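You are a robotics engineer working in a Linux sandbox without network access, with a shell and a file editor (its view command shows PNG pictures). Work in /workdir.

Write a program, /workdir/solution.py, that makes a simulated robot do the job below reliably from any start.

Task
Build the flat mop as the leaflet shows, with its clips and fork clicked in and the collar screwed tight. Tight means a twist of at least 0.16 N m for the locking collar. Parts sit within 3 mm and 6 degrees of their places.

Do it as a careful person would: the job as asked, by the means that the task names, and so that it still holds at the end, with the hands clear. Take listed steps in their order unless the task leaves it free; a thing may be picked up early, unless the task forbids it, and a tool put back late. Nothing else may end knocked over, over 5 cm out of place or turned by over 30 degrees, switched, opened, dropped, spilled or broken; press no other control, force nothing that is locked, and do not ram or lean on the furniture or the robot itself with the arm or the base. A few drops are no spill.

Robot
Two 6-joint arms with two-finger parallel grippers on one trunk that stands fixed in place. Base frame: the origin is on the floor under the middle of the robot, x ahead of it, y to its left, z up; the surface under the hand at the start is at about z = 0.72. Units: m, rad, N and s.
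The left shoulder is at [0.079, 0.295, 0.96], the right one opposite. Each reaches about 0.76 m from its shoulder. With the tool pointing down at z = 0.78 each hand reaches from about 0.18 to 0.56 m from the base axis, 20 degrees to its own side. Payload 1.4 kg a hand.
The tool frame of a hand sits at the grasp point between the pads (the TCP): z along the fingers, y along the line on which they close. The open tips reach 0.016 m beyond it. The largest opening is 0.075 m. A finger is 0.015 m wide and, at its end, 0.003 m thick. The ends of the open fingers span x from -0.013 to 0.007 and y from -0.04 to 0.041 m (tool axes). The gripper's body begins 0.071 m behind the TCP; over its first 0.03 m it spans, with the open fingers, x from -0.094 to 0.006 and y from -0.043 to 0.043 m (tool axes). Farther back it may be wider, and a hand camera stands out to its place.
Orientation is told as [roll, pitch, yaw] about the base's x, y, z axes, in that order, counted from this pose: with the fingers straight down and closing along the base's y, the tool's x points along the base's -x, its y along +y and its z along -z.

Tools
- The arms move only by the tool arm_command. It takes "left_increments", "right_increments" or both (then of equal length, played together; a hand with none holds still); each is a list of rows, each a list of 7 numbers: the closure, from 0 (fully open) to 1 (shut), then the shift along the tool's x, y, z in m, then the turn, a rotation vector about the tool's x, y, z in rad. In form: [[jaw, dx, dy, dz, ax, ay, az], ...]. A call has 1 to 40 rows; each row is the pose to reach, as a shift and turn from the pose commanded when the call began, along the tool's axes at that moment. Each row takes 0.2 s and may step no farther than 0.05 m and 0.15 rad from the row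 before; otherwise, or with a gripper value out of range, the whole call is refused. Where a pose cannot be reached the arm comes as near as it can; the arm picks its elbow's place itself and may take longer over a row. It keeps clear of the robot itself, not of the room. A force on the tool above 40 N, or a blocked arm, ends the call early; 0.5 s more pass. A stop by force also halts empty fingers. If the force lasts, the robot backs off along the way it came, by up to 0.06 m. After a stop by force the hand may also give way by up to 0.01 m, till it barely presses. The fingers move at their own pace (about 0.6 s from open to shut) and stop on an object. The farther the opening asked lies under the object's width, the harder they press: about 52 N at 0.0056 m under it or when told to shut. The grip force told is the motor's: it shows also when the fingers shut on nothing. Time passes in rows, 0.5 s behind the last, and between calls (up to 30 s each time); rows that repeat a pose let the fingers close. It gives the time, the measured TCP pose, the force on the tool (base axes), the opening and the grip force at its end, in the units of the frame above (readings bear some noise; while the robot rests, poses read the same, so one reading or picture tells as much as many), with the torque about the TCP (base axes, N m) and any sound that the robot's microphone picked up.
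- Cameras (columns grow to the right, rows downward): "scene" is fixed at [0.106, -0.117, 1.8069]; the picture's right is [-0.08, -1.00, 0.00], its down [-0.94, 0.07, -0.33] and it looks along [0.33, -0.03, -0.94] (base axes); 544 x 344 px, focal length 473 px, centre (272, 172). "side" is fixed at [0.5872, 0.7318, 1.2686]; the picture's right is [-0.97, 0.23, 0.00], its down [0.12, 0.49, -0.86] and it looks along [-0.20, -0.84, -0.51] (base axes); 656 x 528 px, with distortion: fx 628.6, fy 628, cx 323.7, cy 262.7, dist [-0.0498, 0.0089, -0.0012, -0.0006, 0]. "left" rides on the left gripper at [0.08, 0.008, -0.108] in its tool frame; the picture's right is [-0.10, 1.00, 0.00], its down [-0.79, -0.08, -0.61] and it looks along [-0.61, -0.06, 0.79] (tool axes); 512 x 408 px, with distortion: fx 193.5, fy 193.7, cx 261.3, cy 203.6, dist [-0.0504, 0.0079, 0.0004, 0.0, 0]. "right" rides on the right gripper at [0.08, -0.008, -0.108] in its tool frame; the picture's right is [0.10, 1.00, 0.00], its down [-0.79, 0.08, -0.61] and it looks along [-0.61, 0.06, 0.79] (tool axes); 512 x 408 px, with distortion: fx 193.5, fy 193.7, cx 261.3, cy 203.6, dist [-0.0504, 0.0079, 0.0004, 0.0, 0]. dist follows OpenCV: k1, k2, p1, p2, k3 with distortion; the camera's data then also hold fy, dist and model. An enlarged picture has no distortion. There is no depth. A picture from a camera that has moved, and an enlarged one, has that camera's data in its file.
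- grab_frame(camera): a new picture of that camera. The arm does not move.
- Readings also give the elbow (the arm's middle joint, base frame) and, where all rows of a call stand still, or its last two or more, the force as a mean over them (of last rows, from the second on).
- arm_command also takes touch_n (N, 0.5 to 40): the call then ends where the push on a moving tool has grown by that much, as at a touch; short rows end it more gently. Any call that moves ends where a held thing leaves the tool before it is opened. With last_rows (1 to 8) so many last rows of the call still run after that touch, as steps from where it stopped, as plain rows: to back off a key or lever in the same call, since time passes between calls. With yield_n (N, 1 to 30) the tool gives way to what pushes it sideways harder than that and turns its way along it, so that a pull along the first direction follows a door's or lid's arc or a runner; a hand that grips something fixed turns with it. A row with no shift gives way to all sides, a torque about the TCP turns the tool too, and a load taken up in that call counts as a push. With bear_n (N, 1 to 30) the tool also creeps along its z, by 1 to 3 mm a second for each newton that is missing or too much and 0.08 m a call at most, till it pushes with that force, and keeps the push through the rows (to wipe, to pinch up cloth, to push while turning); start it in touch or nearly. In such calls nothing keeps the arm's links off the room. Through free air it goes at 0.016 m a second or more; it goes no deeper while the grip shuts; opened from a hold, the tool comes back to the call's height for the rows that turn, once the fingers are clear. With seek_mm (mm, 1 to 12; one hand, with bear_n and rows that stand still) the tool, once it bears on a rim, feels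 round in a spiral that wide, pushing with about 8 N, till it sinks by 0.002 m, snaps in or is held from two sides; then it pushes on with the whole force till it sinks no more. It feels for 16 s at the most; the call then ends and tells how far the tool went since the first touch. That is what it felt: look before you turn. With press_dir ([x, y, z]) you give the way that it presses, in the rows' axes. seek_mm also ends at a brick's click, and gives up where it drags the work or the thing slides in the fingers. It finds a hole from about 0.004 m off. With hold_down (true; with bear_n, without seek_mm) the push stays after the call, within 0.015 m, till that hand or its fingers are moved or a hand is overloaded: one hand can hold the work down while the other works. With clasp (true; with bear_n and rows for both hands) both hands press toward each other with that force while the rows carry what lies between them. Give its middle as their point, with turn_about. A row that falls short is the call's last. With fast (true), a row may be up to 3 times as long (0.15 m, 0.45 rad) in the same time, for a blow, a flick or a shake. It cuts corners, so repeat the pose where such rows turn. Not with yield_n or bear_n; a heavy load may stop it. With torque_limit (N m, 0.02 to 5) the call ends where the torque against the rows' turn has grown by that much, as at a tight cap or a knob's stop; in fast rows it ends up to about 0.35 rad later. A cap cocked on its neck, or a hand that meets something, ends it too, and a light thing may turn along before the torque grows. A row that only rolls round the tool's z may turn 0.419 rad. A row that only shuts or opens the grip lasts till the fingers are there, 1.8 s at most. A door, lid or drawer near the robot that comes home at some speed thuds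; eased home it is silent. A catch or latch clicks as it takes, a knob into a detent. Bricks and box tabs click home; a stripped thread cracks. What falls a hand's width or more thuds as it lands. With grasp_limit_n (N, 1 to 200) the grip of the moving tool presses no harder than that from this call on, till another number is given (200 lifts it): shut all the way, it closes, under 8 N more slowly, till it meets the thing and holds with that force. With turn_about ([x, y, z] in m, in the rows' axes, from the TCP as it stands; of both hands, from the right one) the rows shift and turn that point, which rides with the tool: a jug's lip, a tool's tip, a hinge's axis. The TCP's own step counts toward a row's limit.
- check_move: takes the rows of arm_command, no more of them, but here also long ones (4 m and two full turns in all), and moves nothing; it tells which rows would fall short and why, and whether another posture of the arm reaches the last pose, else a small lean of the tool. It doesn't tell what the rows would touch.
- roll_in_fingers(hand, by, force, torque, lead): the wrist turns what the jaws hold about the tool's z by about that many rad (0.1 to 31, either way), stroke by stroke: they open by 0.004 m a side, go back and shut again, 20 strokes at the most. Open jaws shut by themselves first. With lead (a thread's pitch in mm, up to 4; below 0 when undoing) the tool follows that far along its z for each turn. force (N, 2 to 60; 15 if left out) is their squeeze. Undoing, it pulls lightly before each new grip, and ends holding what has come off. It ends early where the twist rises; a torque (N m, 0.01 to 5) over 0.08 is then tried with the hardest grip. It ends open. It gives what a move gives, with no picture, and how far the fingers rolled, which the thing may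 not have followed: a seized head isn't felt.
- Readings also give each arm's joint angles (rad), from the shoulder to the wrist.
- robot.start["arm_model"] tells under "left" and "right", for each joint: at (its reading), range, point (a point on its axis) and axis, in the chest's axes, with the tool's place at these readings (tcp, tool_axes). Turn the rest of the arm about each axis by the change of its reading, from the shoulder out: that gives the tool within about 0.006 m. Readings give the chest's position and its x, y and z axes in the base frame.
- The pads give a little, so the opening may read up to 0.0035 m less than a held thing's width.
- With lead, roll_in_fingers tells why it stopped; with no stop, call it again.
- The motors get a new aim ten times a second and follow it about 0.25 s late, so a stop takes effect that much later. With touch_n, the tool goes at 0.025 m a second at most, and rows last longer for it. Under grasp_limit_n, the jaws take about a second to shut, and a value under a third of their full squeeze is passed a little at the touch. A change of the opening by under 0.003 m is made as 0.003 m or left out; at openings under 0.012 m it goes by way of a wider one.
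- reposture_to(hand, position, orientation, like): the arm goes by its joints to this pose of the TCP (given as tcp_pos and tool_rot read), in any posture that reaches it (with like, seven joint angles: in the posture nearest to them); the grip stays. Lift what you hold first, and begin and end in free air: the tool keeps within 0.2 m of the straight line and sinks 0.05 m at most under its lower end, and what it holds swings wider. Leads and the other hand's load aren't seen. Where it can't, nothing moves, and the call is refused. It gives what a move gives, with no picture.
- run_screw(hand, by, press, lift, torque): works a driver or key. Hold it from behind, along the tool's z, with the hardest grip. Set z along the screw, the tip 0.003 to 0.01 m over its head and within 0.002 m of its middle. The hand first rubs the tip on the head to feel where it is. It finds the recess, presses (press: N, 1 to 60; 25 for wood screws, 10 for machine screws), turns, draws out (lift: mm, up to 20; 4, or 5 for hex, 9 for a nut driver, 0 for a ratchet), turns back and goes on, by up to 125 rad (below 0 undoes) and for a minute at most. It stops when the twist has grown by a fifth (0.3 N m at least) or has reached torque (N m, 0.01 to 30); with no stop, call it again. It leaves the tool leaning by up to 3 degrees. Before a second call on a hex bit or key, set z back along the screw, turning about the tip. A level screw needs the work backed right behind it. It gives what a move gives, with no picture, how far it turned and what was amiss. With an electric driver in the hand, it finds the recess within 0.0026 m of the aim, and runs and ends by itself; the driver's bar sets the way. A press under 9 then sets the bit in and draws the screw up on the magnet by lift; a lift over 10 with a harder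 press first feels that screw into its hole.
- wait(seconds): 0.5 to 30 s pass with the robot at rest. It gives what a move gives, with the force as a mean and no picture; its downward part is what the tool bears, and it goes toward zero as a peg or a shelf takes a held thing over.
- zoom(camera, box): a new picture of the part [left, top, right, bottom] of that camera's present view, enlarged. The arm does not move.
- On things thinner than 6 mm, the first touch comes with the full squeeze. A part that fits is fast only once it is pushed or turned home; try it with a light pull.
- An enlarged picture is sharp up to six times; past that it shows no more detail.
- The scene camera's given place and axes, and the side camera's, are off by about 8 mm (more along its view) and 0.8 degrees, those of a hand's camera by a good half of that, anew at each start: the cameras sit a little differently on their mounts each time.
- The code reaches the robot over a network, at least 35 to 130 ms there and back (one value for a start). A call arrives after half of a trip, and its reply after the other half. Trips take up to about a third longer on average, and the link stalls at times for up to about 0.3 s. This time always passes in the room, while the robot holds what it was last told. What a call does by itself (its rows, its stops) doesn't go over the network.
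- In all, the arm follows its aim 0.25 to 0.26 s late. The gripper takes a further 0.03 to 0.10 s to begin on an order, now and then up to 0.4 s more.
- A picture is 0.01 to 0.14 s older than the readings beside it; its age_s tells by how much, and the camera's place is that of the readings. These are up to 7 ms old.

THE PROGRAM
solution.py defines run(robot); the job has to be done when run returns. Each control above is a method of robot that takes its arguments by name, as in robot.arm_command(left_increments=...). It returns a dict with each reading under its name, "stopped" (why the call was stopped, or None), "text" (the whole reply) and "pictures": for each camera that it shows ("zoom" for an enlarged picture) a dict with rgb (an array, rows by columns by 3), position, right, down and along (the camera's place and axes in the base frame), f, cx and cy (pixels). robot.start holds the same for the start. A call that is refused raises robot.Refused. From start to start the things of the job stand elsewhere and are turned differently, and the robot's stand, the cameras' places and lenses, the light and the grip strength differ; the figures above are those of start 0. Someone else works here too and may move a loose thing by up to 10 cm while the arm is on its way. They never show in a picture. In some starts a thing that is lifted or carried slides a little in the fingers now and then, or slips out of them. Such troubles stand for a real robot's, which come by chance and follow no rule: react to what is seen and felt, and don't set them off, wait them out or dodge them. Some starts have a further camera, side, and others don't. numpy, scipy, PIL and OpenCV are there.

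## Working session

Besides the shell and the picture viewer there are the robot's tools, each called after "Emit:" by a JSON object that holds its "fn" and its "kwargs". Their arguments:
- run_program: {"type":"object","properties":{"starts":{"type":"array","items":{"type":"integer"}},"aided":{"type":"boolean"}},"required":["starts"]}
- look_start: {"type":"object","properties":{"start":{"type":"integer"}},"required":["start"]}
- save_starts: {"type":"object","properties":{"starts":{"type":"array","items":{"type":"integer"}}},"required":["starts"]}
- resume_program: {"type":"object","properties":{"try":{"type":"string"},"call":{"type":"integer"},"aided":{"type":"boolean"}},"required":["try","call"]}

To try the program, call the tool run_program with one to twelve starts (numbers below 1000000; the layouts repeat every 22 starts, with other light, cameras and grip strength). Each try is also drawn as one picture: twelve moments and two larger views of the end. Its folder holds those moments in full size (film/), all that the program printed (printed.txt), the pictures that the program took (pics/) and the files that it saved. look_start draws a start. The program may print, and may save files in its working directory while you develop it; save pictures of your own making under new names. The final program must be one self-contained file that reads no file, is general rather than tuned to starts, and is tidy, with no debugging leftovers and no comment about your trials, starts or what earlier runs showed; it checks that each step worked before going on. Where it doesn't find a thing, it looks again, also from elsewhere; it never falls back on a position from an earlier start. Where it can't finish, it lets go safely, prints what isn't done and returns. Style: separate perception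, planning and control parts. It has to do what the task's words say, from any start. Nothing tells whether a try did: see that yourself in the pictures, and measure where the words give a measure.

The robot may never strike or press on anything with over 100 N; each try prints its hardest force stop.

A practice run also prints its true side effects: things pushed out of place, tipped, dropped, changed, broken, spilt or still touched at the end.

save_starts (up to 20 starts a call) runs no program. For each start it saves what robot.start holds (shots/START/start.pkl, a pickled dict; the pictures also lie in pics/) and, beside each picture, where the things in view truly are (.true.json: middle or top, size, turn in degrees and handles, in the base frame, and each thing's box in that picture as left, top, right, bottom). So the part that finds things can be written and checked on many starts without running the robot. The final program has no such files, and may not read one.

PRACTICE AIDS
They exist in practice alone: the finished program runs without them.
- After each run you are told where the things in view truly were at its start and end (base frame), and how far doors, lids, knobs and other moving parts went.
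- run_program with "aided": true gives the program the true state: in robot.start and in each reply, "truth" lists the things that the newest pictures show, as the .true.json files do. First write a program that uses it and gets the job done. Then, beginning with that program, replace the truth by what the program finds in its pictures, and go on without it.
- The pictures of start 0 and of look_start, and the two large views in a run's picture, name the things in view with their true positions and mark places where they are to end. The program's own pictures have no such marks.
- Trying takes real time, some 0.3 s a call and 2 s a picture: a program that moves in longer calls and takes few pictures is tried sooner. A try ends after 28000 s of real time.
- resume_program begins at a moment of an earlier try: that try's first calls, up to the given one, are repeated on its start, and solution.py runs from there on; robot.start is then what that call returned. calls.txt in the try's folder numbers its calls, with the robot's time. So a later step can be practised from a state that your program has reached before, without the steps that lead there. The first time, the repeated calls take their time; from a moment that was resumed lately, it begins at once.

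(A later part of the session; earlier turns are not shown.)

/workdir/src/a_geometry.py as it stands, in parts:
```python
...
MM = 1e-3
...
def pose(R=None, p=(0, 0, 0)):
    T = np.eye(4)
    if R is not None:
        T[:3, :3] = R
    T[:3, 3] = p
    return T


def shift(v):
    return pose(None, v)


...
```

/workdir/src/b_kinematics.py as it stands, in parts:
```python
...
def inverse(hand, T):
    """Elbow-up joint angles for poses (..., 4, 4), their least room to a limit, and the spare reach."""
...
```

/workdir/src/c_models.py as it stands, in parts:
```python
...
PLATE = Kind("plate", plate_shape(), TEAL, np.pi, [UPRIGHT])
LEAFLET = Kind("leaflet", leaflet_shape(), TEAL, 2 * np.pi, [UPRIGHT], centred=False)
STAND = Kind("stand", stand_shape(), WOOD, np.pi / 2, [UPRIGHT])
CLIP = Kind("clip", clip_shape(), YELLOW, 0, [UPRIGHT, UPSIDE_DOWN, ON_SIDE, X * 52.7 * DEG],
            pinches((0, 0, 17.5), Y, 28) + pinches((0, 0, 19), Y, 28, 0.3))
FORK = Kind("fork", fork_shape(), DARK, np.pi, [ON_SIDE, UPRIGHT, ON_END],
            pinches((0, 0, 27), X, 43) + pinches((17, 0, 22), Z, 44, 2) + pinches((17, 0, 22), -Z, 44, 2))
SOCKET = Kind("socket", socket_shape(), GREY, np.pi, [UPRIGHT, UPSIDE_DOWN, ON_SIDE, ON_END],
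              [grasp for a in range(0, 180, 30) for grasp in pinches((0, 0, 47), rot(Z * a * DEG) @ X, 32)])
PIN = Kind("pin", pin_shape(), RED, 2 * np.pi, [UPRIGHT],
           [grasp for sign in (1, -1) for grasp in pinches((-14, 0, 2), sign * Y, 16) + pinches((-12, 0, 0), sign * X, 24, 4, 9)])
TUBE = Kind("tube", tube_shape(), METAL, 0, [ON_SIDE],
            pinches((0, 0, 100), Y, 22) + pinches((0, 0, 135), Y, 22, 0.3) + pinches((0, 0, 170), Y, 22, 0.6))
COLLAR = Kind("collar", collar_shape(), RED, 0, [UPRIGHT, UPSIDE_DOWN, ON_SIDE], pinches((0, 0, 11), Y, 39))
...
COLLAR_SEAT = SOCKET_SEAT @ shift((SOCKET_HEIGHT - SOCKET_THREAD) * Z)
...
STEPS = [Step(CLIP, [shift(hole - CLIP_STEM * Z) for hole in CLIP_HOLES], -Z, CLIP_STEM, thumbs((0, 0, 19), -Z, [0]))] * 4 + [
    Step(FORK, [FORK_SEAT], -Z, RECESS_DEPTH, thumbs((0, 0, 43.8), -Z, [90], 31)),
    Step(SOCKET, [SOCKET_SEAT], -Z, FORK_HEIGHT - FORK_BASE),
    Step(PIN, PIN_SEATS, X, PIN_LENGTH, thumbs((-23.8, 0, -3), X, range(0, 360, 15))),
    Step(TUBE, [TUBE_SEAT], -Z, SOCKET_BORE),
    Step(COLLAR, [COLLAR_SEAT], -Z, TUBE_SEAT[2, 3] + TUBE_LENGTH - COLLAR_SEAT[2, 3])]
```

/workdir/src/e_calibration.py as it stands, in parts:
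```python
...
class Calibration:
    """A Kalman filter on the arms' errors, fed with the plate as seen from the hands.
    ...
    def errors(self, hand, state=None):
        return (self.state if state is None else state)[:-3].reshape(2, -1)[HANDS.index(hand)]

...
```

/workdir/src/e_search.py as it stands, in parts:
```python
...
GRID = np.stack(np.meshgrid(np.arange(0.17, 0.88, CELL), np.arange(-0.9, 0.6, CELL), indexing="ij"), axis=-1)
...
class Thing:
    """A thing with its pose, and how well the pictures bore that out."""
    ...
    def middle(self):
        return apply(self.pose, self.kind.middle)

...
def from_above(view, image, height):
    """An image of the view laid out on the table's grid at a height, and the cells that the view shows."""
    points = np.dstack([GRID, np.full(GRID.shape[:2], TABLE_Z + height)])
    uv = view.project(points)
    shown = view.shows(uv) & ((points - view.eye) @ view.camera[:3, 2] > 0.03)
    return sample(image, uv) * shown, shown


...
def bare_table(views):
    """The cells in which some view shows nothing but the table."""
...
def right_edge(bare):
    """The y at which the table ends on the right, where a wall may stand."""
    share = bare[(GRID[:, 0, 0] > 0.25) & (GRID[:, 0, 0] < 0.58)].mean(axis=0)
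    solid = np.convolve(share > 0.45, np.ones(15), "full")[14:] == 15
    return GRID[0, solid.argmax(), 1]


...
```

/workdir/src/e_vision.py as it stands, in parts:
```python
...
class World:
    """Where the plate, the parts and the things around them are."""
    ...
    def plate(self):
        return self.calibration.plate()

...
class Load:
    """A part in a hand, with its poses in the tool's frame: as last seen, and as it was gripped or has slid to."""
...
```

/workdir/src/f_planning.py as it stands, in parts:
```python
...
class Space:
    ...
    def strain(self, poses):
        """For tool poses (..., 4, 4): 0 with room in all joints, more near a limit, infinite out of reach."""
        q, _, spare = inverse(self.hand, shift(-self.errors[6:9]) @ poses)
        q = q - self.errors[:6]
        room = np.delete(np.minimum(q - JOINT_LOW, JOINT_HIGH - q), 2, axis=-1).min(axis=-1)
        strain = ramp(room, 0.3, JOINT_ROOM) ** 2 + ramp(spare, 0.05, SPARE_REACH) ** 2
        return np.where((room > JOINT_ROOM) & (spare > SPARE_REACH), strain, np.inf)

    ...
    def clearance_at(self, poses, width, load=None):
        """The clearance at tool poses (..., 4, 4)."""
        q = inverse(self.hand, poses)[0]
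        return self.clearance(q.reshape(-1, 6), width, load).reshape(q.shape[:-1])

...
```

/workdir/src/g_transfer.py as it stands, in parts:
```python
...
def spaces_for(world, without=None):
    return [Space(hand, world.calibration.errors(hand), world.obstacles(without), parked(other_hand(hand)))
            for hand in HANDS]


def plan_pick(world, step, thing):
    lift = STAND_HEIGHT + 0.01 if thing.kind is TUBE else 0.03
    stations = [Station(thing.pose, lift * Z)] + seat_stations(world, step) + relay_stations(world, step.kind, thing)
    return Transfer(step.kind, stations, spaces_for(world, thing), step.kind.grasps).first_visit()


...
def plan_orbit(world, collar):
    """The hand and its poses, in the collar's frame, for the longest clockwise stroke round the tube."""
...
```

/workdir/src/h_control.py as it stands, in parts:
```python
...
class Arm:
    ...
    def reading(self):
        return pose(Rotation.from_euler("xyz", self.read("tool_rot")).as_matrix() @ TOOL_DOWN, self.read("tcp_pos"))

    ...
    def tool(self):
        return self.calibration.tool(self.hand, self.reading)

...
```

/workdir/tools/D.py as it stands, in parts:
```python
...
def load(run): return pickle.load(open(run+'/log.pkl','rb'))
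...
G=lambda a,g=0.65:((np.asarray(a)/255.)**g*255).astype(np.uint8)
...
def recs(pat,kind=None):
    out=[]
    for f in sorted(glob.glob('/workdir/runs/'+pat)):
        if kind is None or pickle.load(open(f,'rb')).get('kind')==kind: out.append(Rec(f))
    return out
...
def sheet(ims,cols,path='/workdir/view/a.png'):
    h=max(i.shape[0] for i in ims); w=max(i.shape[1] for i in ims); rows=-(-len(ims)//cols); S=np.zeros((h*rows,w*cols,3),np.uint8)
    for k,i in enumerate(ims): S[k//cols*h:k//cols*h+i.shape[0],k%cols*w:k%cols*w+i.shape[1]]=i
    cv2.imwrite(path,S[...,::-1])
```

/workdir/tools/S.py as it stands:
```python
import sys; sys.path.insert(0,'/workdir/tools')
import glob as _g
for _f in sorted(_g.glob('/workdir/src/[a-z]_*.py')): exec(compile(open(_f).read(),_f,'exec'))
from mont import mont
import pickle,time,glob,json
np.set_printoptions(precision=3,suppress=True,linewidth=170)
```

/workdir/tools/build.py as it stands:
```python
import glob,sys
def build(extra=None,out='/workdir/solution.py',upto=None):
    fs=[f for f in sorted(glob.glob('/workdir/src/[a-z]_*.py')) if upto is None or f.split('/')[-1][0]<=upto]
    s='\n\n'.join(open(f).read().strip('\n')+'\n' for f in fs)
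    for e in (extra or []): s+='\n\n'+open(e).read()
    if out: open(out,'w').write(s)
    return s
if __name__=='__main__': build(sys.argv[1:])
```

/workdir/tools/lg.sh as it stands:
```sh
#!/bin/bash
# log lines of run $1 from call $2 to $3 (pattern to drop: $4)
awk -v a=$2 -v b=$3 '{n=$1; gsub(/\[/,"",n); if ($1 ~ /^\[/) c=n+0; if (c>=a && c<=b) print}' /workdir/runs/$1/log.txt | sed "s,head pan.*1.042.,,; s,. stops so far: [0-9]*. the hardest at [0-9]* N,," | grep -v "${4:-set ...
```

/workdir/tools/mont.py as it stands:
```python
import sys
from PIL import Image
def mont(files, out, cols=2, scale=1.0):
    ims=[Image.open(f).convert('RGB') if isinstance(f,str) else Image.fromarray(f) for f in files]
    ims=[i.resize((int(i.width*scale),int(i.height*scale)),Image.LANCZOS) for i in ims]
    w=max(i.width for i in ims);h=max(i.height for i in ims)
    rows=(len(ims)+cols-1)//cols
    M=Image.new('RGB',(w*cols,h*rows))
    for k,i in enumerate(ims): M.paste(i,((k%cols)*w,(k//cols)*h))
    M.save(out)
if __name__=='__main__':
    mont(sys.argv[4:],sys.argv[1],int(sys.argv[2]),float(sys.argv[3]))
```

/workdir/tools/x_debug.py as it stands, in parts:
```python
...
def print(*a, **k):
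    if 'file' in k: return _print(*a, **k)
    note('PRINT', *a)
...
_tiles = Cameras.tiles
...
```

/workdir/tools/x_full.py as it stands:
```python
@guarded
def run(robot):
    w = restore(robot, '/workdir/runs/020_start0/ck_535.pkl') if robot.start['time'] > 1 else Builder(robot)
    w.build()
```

```bash
cd /workdir; cat >> tools/D.py <<'E'
_KINDS=[PLATE,LEAFLET,STAND,CLIP,FORK,SOCKET,PIN,TUBE,COLLAR]
def ckworld(path):
    import gzip; d=pickle.load(gzip.open('/workdir/runs/'+path)); c=Calibration(); w=World(c); c.state,c.spread=d['state'],d['spread']
    th=lambda t:t and Thing(_KINDS[t[0]],t[1],t[2]); seats=[s for st in STEPS for s in st.seats]
    w.built=[(_KINDS[k],seats[i]) for k,i in d['built']]; w.loose=[th(t) for t in d['loose']]; w.stand,w.leaflet,w.bare,w.wall=th(d['stand']),th(d['leaflet']),d['bare'],d['wall']
    w.d=d; w.load=d['load'] and Load(d['load'][0],_KINDS[d['load'][1]],*d['load'][2:]); return w
E
ls runs/025_start4/ck_* | head -8; cat > /tmp/a.py <<'E'
from D import *
w=ckworld('025_start4/ck_143.pkl')
th=[t for t in w.loose if t.kind is CLIP and t.middle[0]>0.66][0]
v=plan_pick(w,STEPS[0],th); print(v.hand,w.calibration.errors('left'))
for T in (v.tool@shift(-0.06*Z),v.tool):
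    print(inverse(v.hand,T), inverse(v.hand,w.calibration.reading(v.hand,T)))
print(inverse('left',w.d['aim']['left']))
E
tools/py /tmp/a.py; grep "^\[14[01] \|^\[117 " runs/025_start4/log.txt | cut -c1-400; cat runs/025_start4/printed.txt | head -5; python - <<'E'
import pickle
s=pickle.load(open('/workdir/shots/4/start.pkl','rb')); print([j['range'] for j in s['arm_model']['left']['joints']] if 'joints' in s['arm_model']['left'] else s['arm_model']['left'])
E
```

```text
runs/025_start4/ck_046.pkl
runs/025_start4/ck_079.pkl
runs/025_start4/ck_108.pkl
runs/025_start4/ck_120.pkl
runs/025_start4/ck_143.pkl
runs/025_start4/ck_164.pkl
runs/025_start4/ck_193.pkl
runs/025_start4/ck_209.pkl
left [ 0.018  0.015  0.002  0.099  0.024 -0.016  0.014  0.    -0.003  0.008 -0.012 -0.     0.001 -0.001  0.001 -0.001 -0.001]
(array([-0.472,  1.133,  1.023,  0.193, -0.082, -0.076]), np.float64(0.9264158522535701), np.float64(0.03903753543246824)) (array([-0.505,  1.064,  1.133,  0.045, -0.109, -0.079]), np.float64(0.9950049327873329), np.float64(0.050598279381287525))
(array([-0.464,  1.6  ,  0.24 ,  0.508, -0.076, -0.07 ]), np.float64(0.4589225464904947), np.float64(-0.0030489311788554074)) (array([-0.496,  1.406,  0.613,  0.223, -0.103, -0.072]), np.float64(0.6533585859016457), np.float64(0.008931711436876988))
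(array([-0.503,  1.066,  1.134,  0.049, -0.104, -0.082]), np.float64(0.9930980359689365), np.float64(0.05066532547346608))
[117 22s]   cmd left 12 {} F [ 2.5 -1.2 -1.8] T [0.03 0.03 0.02] w 48.0 | head pan, tilt: [-0.077, 1.042] / stops so far: 1, the hardest at 40 N / stopped in row 11 (left hand): the force on the tool passed its limit at 40 N (the readings are from after the stop); the commanded pose is now the measured one
[140 36s]   cmd left 13 {} F [-12.5   6.7   4.2] T [ 0.03 -0.03  0.03] w 48.0 | head pan, tilt: [-0.077, 1.042] / stops so far: 1, the hardest at 40 N
[140 36s] pick miss [11.84 -8.49 26.31]
[141 36s]   cmd left 6 {} F [ 5.9 -2.1 -0.4] T [ 0.03  0.02 -0.04] w 48.0 | head pan, tilt: [-0.077, 1.042] / stops so far: 1, the hardest at 40 N
ended: Trouble('too much went wrong')
{'at': [0.78435, 0.33144, 0.0, 1.38963, 1.41023, 1.56277, 0.78121], 'range': [[-2.58309, 3.01942], [-1.53589, 2.05949], [0.0, 0.0], [0.03491, 3.05433], [-1.53589, 1.53589], [0.03491, 3.10669], [-2.05949, 2.05949]], 'point': [[0.06, 0.3, -0.0409], [0.0741, 0.2859, 0.0], [0.0741, 0.2859, 0.0], [0.1349, 0.2252, 0.2496], [0.3127, 0.0477, 0.2723], [0.3413, 0.0193, 0.1987], [0.3134, 0.0467, 0.163]], 'axis': [[0.0, 0.0, -1.0], [0.7064, 0.7078, 0.0], [0.0, 0.0, 0.0], [0.7064, 0.7078, 0.0], [0.7064, 0.7078, 0.0], [0.7078, -0.7064, 0.0104], [-0.0018, 0.013, 0.9999]], 'slides': [False, False, False, False, False, False, False], 'tcp': [0.2696, 0.0452, 0.032], 'tool_axes': [[-1.0, 0.0033, -0.0018], [0.0033, 0.9999, -0.013], [0.0018, -0.013, -0.9999]]}
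```

```bash
cd /workdir; cat > /tmp/a.py <<'E'
from D import *
w=ckworld('025_start2/ck_208.pkl')
print(w.wall,[(t.kind.name,t.middle,round(t.score,2)) for t in w.loose]); print(w.calibration.errors('left'))
th=[t for t in w.loose if t.kind is FORK][0]
for sp in spaces_for(w,th)[:1]:
  for tw in FORK.twins:
    for i,g in enumerate(FORK.grasps):
        T=th.pose@tw@g.tool
        if T[2,2]<0 and np.isfinite(sp.strain(T)): 
            c=sp.clearance_at(T,g.width+.02)
            if c>-0.015: print(i,'tilt %.0f'%(np.degrees(np.arccos(-T[2,2]))*np.sign(-T[2,0])),'spare %.3f'%inverse(sp.hand,shift(-sp.errors[6:9])@T)[2],'clear %.4f'%c, sp.strain(shift(.03*Z)@T))
w=ckworld('025_start3/ck_459.pkl'); c=w.calibration
hand,orbit=plan_orbit(w,w.plate@COLLAR_SEAT@shift(5*MM*Z)); print(hand,len(orbit))
T=w.plate@COLLAR_SEAT@shift(5*MM*Z)@orbit[0]@shift(-0.04*Z); sp=spaces_for(w)[0]
print(T,inverse(hand,T),sp.clearance_at(T,0.067), inverse('right',w.d['aim']['right'])[0], inverse('left',w.d['aim']['left'])[0])
E
tools/py /tmp/a.py; tools/lg.sh 025_start5 455 468 "settle\|cmd\|CHECKP\|search\|slid" 150;  cd runs/025_start5; python ../../tools/mont.py ../../view/a.png 3 0.7 fit_46[0-9]*.jpg; ls fit_46*
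```

```text
-0.36299999999999955 [('tube', array([ 0.575, -0.332,  0.837]), 0.65), ('collar', array([ 0.352, -0.332,  0.732]), np.float64(0.85)), ('pin', array([0.421, 0.109, 0.724]), np.float64(0.82)), ('fork', array([0.741, 0.162, 0.727]), np.float64(0.67)), ('socket', array([ 0.317, -0.208,  0.757]), np.float64(0.86))]
[ 0.002  0.015  0.002 -0.038  0.004  0.005 -0.     0.     0.     0.004 -0.017 -0.     0.    -0.002  0.001 -0.005 -0.   ]
left 21
[[-0.416 -0.183  0.891  0.368]
 [-0.077  0.983  0.166 -0.069]
 [-0.906  0.    -0.423  0.841]
 [ 0.     0.     0.     1.   ]] (array([-1.147,  0.704,  1.713,  0.252, -1.076, -1.045]), np.float64(0.4586826571851643), np.float64(0.1336622660940724)) 0.01166290105138381 [ 0.285 -0.743  2.213  1.091 -0.009 -0.026] [-0.299 -0.747  2.193  1.071  0.024 -0.023]
[455] pick miss [-0.77 1.09 0.64]
[458] load 0.74 0.62 n97 [1.47 -0.12 -1.03 -0.16 0.2 -0.23] err [0.7 -2.1 0.4] true [0.478, -0.278, 0.808] yaw 14.0 tilt 0
[458] plan r-49 cost 1.469 at [0.4 -0.11 0.82]
[464] load 0.80 0.61 n102 [1.71 -0.11 0.64 -0.24 7.22 -0.27] err [2.5 -1.4 -0.7] true [0.433, -0.134, 1.018] yaw -81.0 tilt 1
[465] plate 0.57 0.60 n67 err [1.7 -0.9 1.1] true [0.408, -0.109, 0.729] yaw -168.0 tilt 0 yaw 11.9
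[465] PRINT Trying again: the plate is not where it was.
[465] TROUBLE the plate is not where it was
fit_464_load.jpg
fit_465_plate.jpg
```

View /workdir/view/a.png

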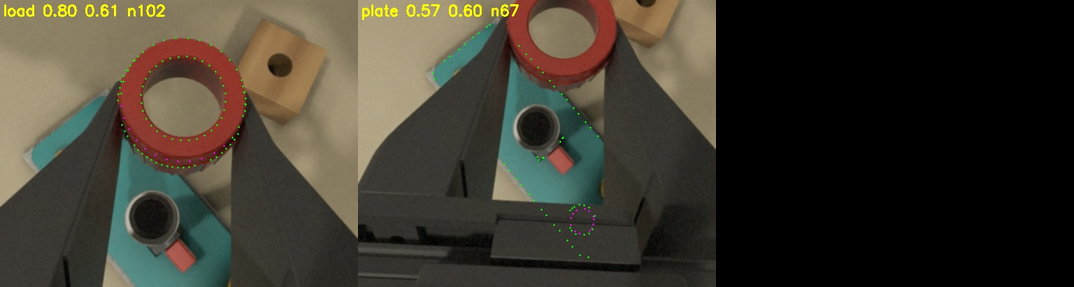

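```bash
cd /workdir; cat > /tmp/a.py <<'E'
from D import *
R=recs('025_*/rec/*_tiles.pkl'); print([(r.file.split('/')[3][9:],r.file[-13:-10],r.name) for r in R if r.name!='scene'][:8])
ims=[]
for run in ('025_start4','025_start2','025_start6'):
    for name in ('scene','right','left'):
        rr=[r for r in R if run in r.file and r.name==name]
        if rr:
            r=rr[0]; b=bare_table(r.views); im=np.zeros(GRID.shape[:2]+(3,))
            for v in r.views:
                a,sh=from_above(v,v.image[...,0],0); 
                for c in range(3): im[...,c]=np.where(sh,from_above(v,v.image[...,c],0)[0],im[...,c])
            im=G(im); im[b,1]=np.minimum(im[b,1].astype(int)+40,255); im=im[::-1,::-1].copy(); cv2.putText(im,'%s %s %.2f'%(run[4:],name,right_edge(b)),(4,18),0,.5,(255,255,0),1); ims.append(im)
sheet(ims,2)
E
tools/py /tmp/a.py; for d in runs/025_*; do grep -h -A1 "slid?" $d/log.txt | grep -v "^--" | paste - - | sed 's/\[/ /g; s/\]/ /g' | awk -v d=${d##*start} '{ if ($16^2+$18^2>9 || $20^2>4 || $5>$4+0.1) printf "%s c%s kept %.2f slid %.2f (%.1f %.1f %.1f) -> %.1f %.1f %.1f | tilt %s\n", d,$1,$4,$5,$6,$8,$9,$16,$18,$20,$NF}'; done
```

```text
[('2', '052', 'right'), ('3', '053', 'right')]
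2 c61 kept 0.13 slid 0.84 (-1.2 -4.8 -0.6) -> -1.2 -4.8 -0.6 | tilt 1
2 c155 kept 0.73 slid 0.75 (-2.5 3.6 0.2) -> -1.9 2.5 0.1 | tilt 1
2 c195 kept 0.48 slid 0.56 (-3.3 3.4 1.4) -> -2.7 2.6 0.2 | tilt 0
2 c198 kept 0.54 slid 0.47 (-1.7 0.5 5.2) -> -2.7 2.4 0.2 | tilt 1
3 c157 kept 0.92 slid 0.92 (0.5 -4.5 -0.3) -> -0.2 -3.4 -0.3 | tilt 2
3 c277 kept 0.49 slid 0.56 (-0.7 -1.6 -2.2) -> -2.4 2.6 -0.8 | tilt 2
3 c280 kept 0.66 slid 0.67 (-0.8 -1.4 -2.3) -> -2.5 2.8 -0.8 | tilt 1
3 c284 kept 0.64 slid 0.73 (-0.9 -1.4 -2.2) -> -2.5 2.7 -0.8 | tilt 1
5 c392 kept 0.45 slid 0.58 (-3.1 -6.5 -4.8) -> 1.1 -0.6 0.6 | tilt 1
5 c397 kept 0.69 slid 0.89 (5.6 1.6 4.1) -> 5.6 1.6 4.1 | tilt 3
5 c458 kept 0.57 slid 0.68 (1.7 0.6 5.4) -> 1.5 -1.0 0.2 | tilt 0
5 c464 kept 0.46 slid 0.61 (1.7 0.6 7.2) -> 1.7 0.6 7.2 | tilt 1
5 c500 kept 0.59 slid 0.70 (1.1 0.3 5.0) -> 0.7 -0.9 0.3 | tilt 1
5 c563 kept 0.57 slid 0.71 (1.2 1.3 6.3) -> 0.6 -0.1 0.4 | tilt 1
5 c569 kept 0.47 slid 0.58 (1.2 1.0 7.7) -> 0.5 0.2 0.3 | tilt 1
5 c589 kept 0.48 slid 0.60 (0.4 2.3 5.7) -> 0.4 0.3 0.4 | tilt 1
5 c652 kept 0.48 slid 0.58 (-0.0 0.8 5.0) -> -0.5 -0.6 0.2 | tilt 1
5 c671 kept 0.61 slid 0.71 (0.3 0.1 4.8) -> -0.2 -0.9 0.6 | tilt 2
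5 c689 kept 0.59 slid 0.73 (1.9 0.4 5.8) -> 1.4 -0.9 0.3 | tilt 0
5 c695 kept 0.49 slid 0.62 (1.6 0.9 5.8) -> 1.2 -0.7 0.5 | tilt 1
6 c180 kept 0.72 slid 0.71 (2.2 -3.9 -1.1) -> 1.6 -2.8 -0.5 | tilt 1
6 c182 kept 0.82 slid 0.82 (2.3 -4.0 -0.9) -> 1.8 -3.1 -0.5 | tilt 1
```

View /workdir/view/a.png

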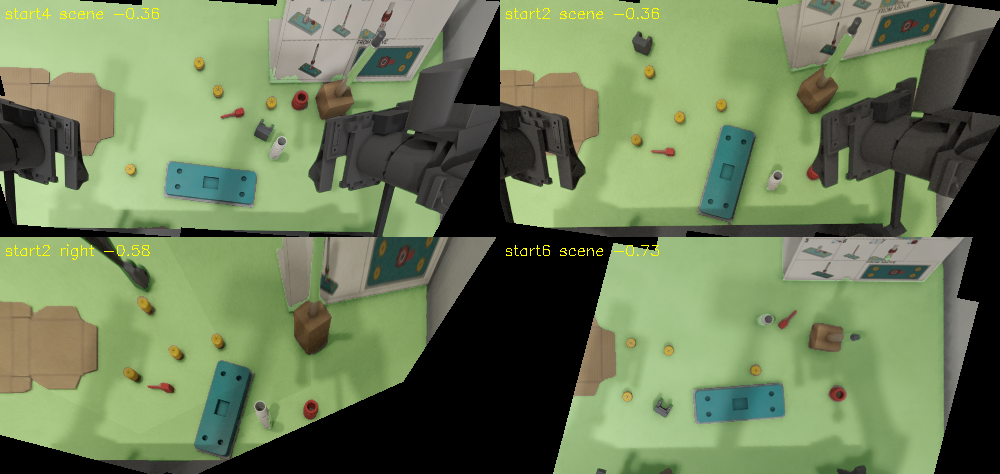

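```bash
cd /workdir && wc -l src/*.py tools/*.py && cat tools/mk.sh && cat src/a_geometry.py src/b_kinematics.py
```

```text
   203 src/a_geometry.py
    63 src/b_kinematics.py
   292 src/c_models.py
   279 src/d_perception.py
    67 src/e_calibration.py
   134 src/e_search.py
   238 src/e_vision.py
   146 src/f_planning.py
   193 src/g_transfer.py
   166 src/h_control.py
   185 src/i_worker.py
   195 src/j_fitter.py
    87 src/k_screw.py
    74 src/l_main.py
    62 tools/D.py
     6 tools/S.py
     8 tools/build.py
    40 tools/dims.py
    27 tools/kin.py
    45 tools/lab.py
    15 tools/lay.py
    12 tools/mont.py
    32 tools/p1.py
    17 tools/p2.py
   124 tools/pm.py
    16 tools/reach.py
     7 tools/show.py
    53 tools/x_collect.py
   130 tools/x_debug.py
    23 tools/x_exp.py
     4 tools/x_full.py
  2943 total
#!/bin/bash
# tools/mk.sh [checkpoint]  -> debug build
cd /workdir
cat > tools/x_full.py <<F
@guarded
def run(robot):
    w = restore(robot, '/workdir/runs/$1') if robot.start['time'] > 1 else Builder(robot)
    ${2:-w.build()}
F
python tools/build.py tools/x_debug.py tools/x_full.py
cd /tmp && python -c "
import sys; sys.path.insert(0,'/workdir'); import solution"
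"""Builds the flat mop with two arms: clips, fork, socket, pin, tube and collar.

The file has four parts: geometry and part models, perception, planning and control.
Poses are 4 x 4 matrices; units are m, rad, N and s.
"""
import itertools
import re
from contextlib import contextmanager, suppress
from dataclasses import dataclass, field, replace
from functools import cached_property

import cv2
import numpy as np
from scipy.sparse.csgraph import dijkstra
from scipy.spatial import ConvexHull
from scipy.spatial.distance import cdist
from scipy.spatial.transform import Rotation

MM = 1e-3
DEG = np.pi / 180
X, Y, Z = np.eye(3)
TABLE_Z = 0.72


class Trouble(Exception):
    """A step did not work out; the message says how."""


# =============================================================================
# Geometry
# =============================================================================

def unit(v):
    v = np.asarray(v, float)
    return v / np.maximum(np.linalg.norm(v, axis=-1, keepdims=True), 1e-12)


def rot(vector):
    return cv2.Rodrigues(np.asarray(vector, float))[0]


def rotvec(R):
    return Rotation.from_matrix(R).as_rotvec()


def pose(R=None, p=(0, 0, 0)):
    T = np.eye(4)
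    if R is not None:
        T[:3, :3] = R
    T[:3, 3] = p
    return T


def shift(v):
    return pose(None, v)


def turn(vector, about=(0, 0, 0)):
    R = rot(vector)
    return pose(R, about - R @ about)


def inv(T):
    return pose(T[:3, :3].T, -T[:3, :3].T @ T[:3, 3])


def apply(T, points):
    return np.asarray(points) @ T[:3, :3].T + T[:3, 3]


def nudge(T, step):
    """T shifted by step[:3] and turned about its own origin by step[3:], in the outer axes."""
    return pose(rot(step[3:]) @ T[:3, :3], T[:3, 3] + step[:3])


def gap(A, B):
    """The step that nudges A onto B."""
    return np.r_[B[:3, 3] - A[:3, 3], rotvec(B[:3, :3] @ A[:3, :3].T)]


def between(A, B, share):
    return nudge(A, gap(A, B) * share)


def angle(a, b):
    return np.arccos(np.clip(unit(a) @ unit(b), -1, 1))


def wrap(a, period=2 * np.pi):
    return (a + period / 2) % period - period / 2


def ramp(x, low, high):
    return np.clip((x - low) / (high - low), 0, 1)


def heading(v):
    return np.arctan2(v[1], v[0])


def align(a, b):
    """The least rotation that takes direction a onto b."""
    axis = np.cross(a, b)
    if np.linalg.norm(axis) < 1e-9:
        axis = np.cross(a, X if abs(a[0]) < 0.9 else Y)
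    return rot(unit(axis) * angle(a, b))


def frame_along(axis, origin=(0, 0, 0)):
    return pose(align(Z, axis), origin)


def transforms(R, p):
    """Poses (..., 4, 4) from rotations (..., 3, 3) and places (..., 3)."""
    T = np.zeros(np.broadcast_shapes(np.shape(R)[:-2], np.shape(p)[:-1]) + (4, 4))
    T[..., :3, :3], T[..., :3, 3], T[..., 3, 3] = R, p, 1
    return T


def spins(axis, angles):
    """Rotations (..., 3, 3) about one axis."""
    K = np.cross(np.eye(3), axis)
    a = np.asarray(angles, float)[..., None, None]
    return np.eye(3) + np.sin(a) * K + (1 - np.cos(a)) * K @ K


class Solid:
    """A convex body, kept as its corners and its bounding planes."""

    def __init__(self, corners, planes=None):
        self.corners = np.asarray(corners, float)
        if planes is None:
            planes = ConvexHull(self.corners).equations
            planes = planes[np.unique(np.round(planes, 6), axis=0, return_index=True)[1]]
        self.planes = planes
        self.low, self.high = self.corners.min(axis=0), self.corners.max(axis=0)

    def moved(self, T):
        return Solid(apply(T, self.corners), self.planes @ inv(T))

    def grown(self, margin):
        solid = Solid(self.corners, self.planes - (0, 0, 0, margin))
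        solid.low, solid.high = self.low - margin, self.high + margin
        return solid

    def crossed(self, eye, points, margin=0.0):
        """Whether the line of sight from eye to each point runs through the body."""
        height = self.planes[:, :3] @ eye + self.planes[:, 3] - margin
        slope = (points - eye) @ self.planes[:, :3].T
        slope[np.abs(slope) < 1e-12] = 1e-12
        at = -height / slope
        enter = np.where(slope < 0, at, 0).max(axis=1)
        leave = np.where(slope > 0, at, 1).min(axis=1)
        return np.maximum(enter, 0) < np.minimum(leave, 1)

    def distance(self, points):
        """A lower bound of each point's distance from the body; below zero inside."""
        return (points @ self.planes[:, :3].T + self.planes[:, 3]).max(axis=-1)

    def edges(self):
        """Both ends of every edge and the normals of the two faces that meet in it."""
        hull = ConvexHull(self.corners)
        normals = hull.equations[:, :3]
        face, corner = np.nonzero(hull.neighbors > np.arange(len(normals))[:, None])
        other = hull.neighbors[face, corner]
        bent = (normals[face] * normals[other]).sum(axis=1) < 0.9999
        ends = [self.corners[hull.simplices[face, (corner + k) % 3]][bent] for k in (1, 2)]
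        return ends[0], ends[1], normals[face][bent], normals[other][bent]

    def skin(self, spacing):
        """Points spread over the surface about that far apart, with their normals."""
        hull = ConvexHull(self.corners)
        a, b, c = self.corners[hull.simplices].transpose(1, 0, 2)
        area = np.cumsum(np.linalg.norm(np.cross(b - a, c - a), axis=1)) / 2
        k = np.arange(int(area[-1] / spacing**2) + 1) + 0.5
        face = np.searchsorted(area, k / len(k) * area[-1])
        u, v = np.sqrt(k * 0.7548777 % 1)[:, None], (k * 0.5698403 % 1)[:, None]
        return a[face] * (1 - u) + b[face] * u * (1 - v) + c[face] * u * v, hull.equations[face, :3]

    def cloud(self, spacing):
        return np.vstack([self.corners, self.skin(spacing)[0]])


def hidden(solids, eye, points, margin=0.0):
    """Whether any of the solids lies between the eye and each point."""
    result = np.zeros(len(points), bool)
    for solid in solids:
        result |= solid.crossed(eye, points, margin)
    return result


def box(low, high):
    return Solid(list(itertools.product(*zip(low, high))))


def ring(radius, z, count=32):
    a = (np.arange(count) + 0.5) * 2 * np.pi / count
    return np.c_[radius * np.cos(a), radius * np.sin(a), np.full(count, z)]


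def drum(profile, frame=np.eye(4), count=32):
    """A round convex body about the frame's z from (radius, z) pairs."""
    return Solid(apply(frame, np.vstack([ring(r, z, count) for r, z in profile])))


# =============================================================================
# The arms' kinematics
# =============================================================================

HANDS = ("left", "right")
ARM_BASE = {"left": np.array([0.06, 0.3, 0.96]), "right": np.array([0.06, -0.3, 0.96])}
TOOL_DOWN = np.diag([-1.0, 1.0, -1.0])
SHOULDER_OUT, UPPER_ARM, FOREARM, FOREARM_BEND = 0.02, 0.264, 0.25224, 0.24017
WRIST_LINK = 0.074
WRIST_IN_TOOL = np.array([-0.044, 0.0, -0.1663])
JOINT_AXES = np.array([Z, Y, Y, Y, X, Z])
JOINT_STIFFNESS = np.array([80.0, 80, 80, 12, 12, 12])
JOINT_LOW = np.array([-2.58, -1.535, FOREARM_BEND, -1.535, -1.535, -2.059])
JOINT_HIGH = np.array([2.58, 2.059, 3.054, 1.535, 1.535, 2.059])


def tool_pose(p, yaw=0.0, tilt=0.0):
    """Fingers closing level; a positive tilt points them along the yaw with the camera below."""
    return pose(rot(Z * yaw) @ rot(-Y * tilt) @ TOOL_DOWN, p)


def links(hand, q):
    """The frames (..., 7, 4, 4) behind each of the six joints and at the tool, for angles (..., 6)."""
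    offsets = (ARM_BASE[hand], SHOULDER_OUT * X, UPPER_ARM * Z, FOREARM * rot(-Y * FOREARM_BEND)[:, 2],
               WRIST_LINK * Z, 0 * Z)
    frames = [np.eye(4)]
    for k, (offset, axis) in enumerate(zip(offsets, JOINT_AXES)):
        frames.append(frames[-1] @ transforms(spins(axis, q[..., k]), offset))
    return np.stack(frames[1:] + [frames[-1] @ shift(-WRIST_IN_TOOL)], axis=-3)


def forward(hand, q):
    return links(hand, np.asarray(q))[..., -1, :, :]


def give(hand, q, point, force, torque=0 * Z):
    """By how much the joints' aims must lead them for the hand to exert this force at a point, and this torque."""
    frames = links(hand, q)[:6]
    axes = (frames[:, :3, :3] @ JOINT_AXES[..., None])[..., 0]
    return (axes * (np.cross(point - frames[:, :3, 3], force) + torque)).sum(axis=1) / JOINT_STIFFNESS


def inverse(hand, T):
    """Elbow-up joint angles for poses (..., 4, 4), their least room to a limit, and the spare reach."""
    R = T[..., :3, :3]
    wrist = T[..., :3, 3] + R @ WRIST_IN_TOOL - ARM_BASE[hand]
    q0 = np.arctan2(wrist[..., 1], wrist[..., 0])
    out = np.stack([np.cos(q0), np.sin(q0), 0 * q0], axis=-1)
    side = np.stack([-np.sin(q0), np.cos(q0), 0 * q0], axis=-1)
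    lateral = np.einsum("...i,...ij->...j", side, R)
    pitch = wrap(np.arctan2((out * R[..., 2]).sum(-1), R[..., 2, 2]) - 2.4) + 2.4
    r = np.hypot(wrist[..., 0], wrist[..., 1]) - SHOULDER_OUT - WRIST_LINK * np.sin(pitch)
    h = wrist[..., 2] - WRIST_LINK * np.cos(pitch)
    span = np.hypot(r, h)
    bend = np.arccos(np.clip((span**2 - UPPER_ARM**2 - FOREARM**2) / (2 * UPPER_ARM * FOREARM), -1, 1))
    q1 = np.arctan2(r, h) - np.arctan2(FOREARM * np.sin(bend), UPPER_ARM + FOREARM * np.cos(bend))
    q2 = bend + FOREARM_BEND
    q = np.stack([q0, q1, q2, pitch - q1 - q2, -np.arcsin(np.clip(lateral[..., 2], -1, 1)),
                  np.arctan2(lateral[..., 0], lateral[..., 1])], axis=-1)
    room = np.minimum(q - JOINT_LOW, JOINT_HIGH - q)
    return q, np.delete(room, 2, axis=-1).min(axis=-1), np.minimum(UPPER_ARM + FOREARM - span, span - 0.095)
```

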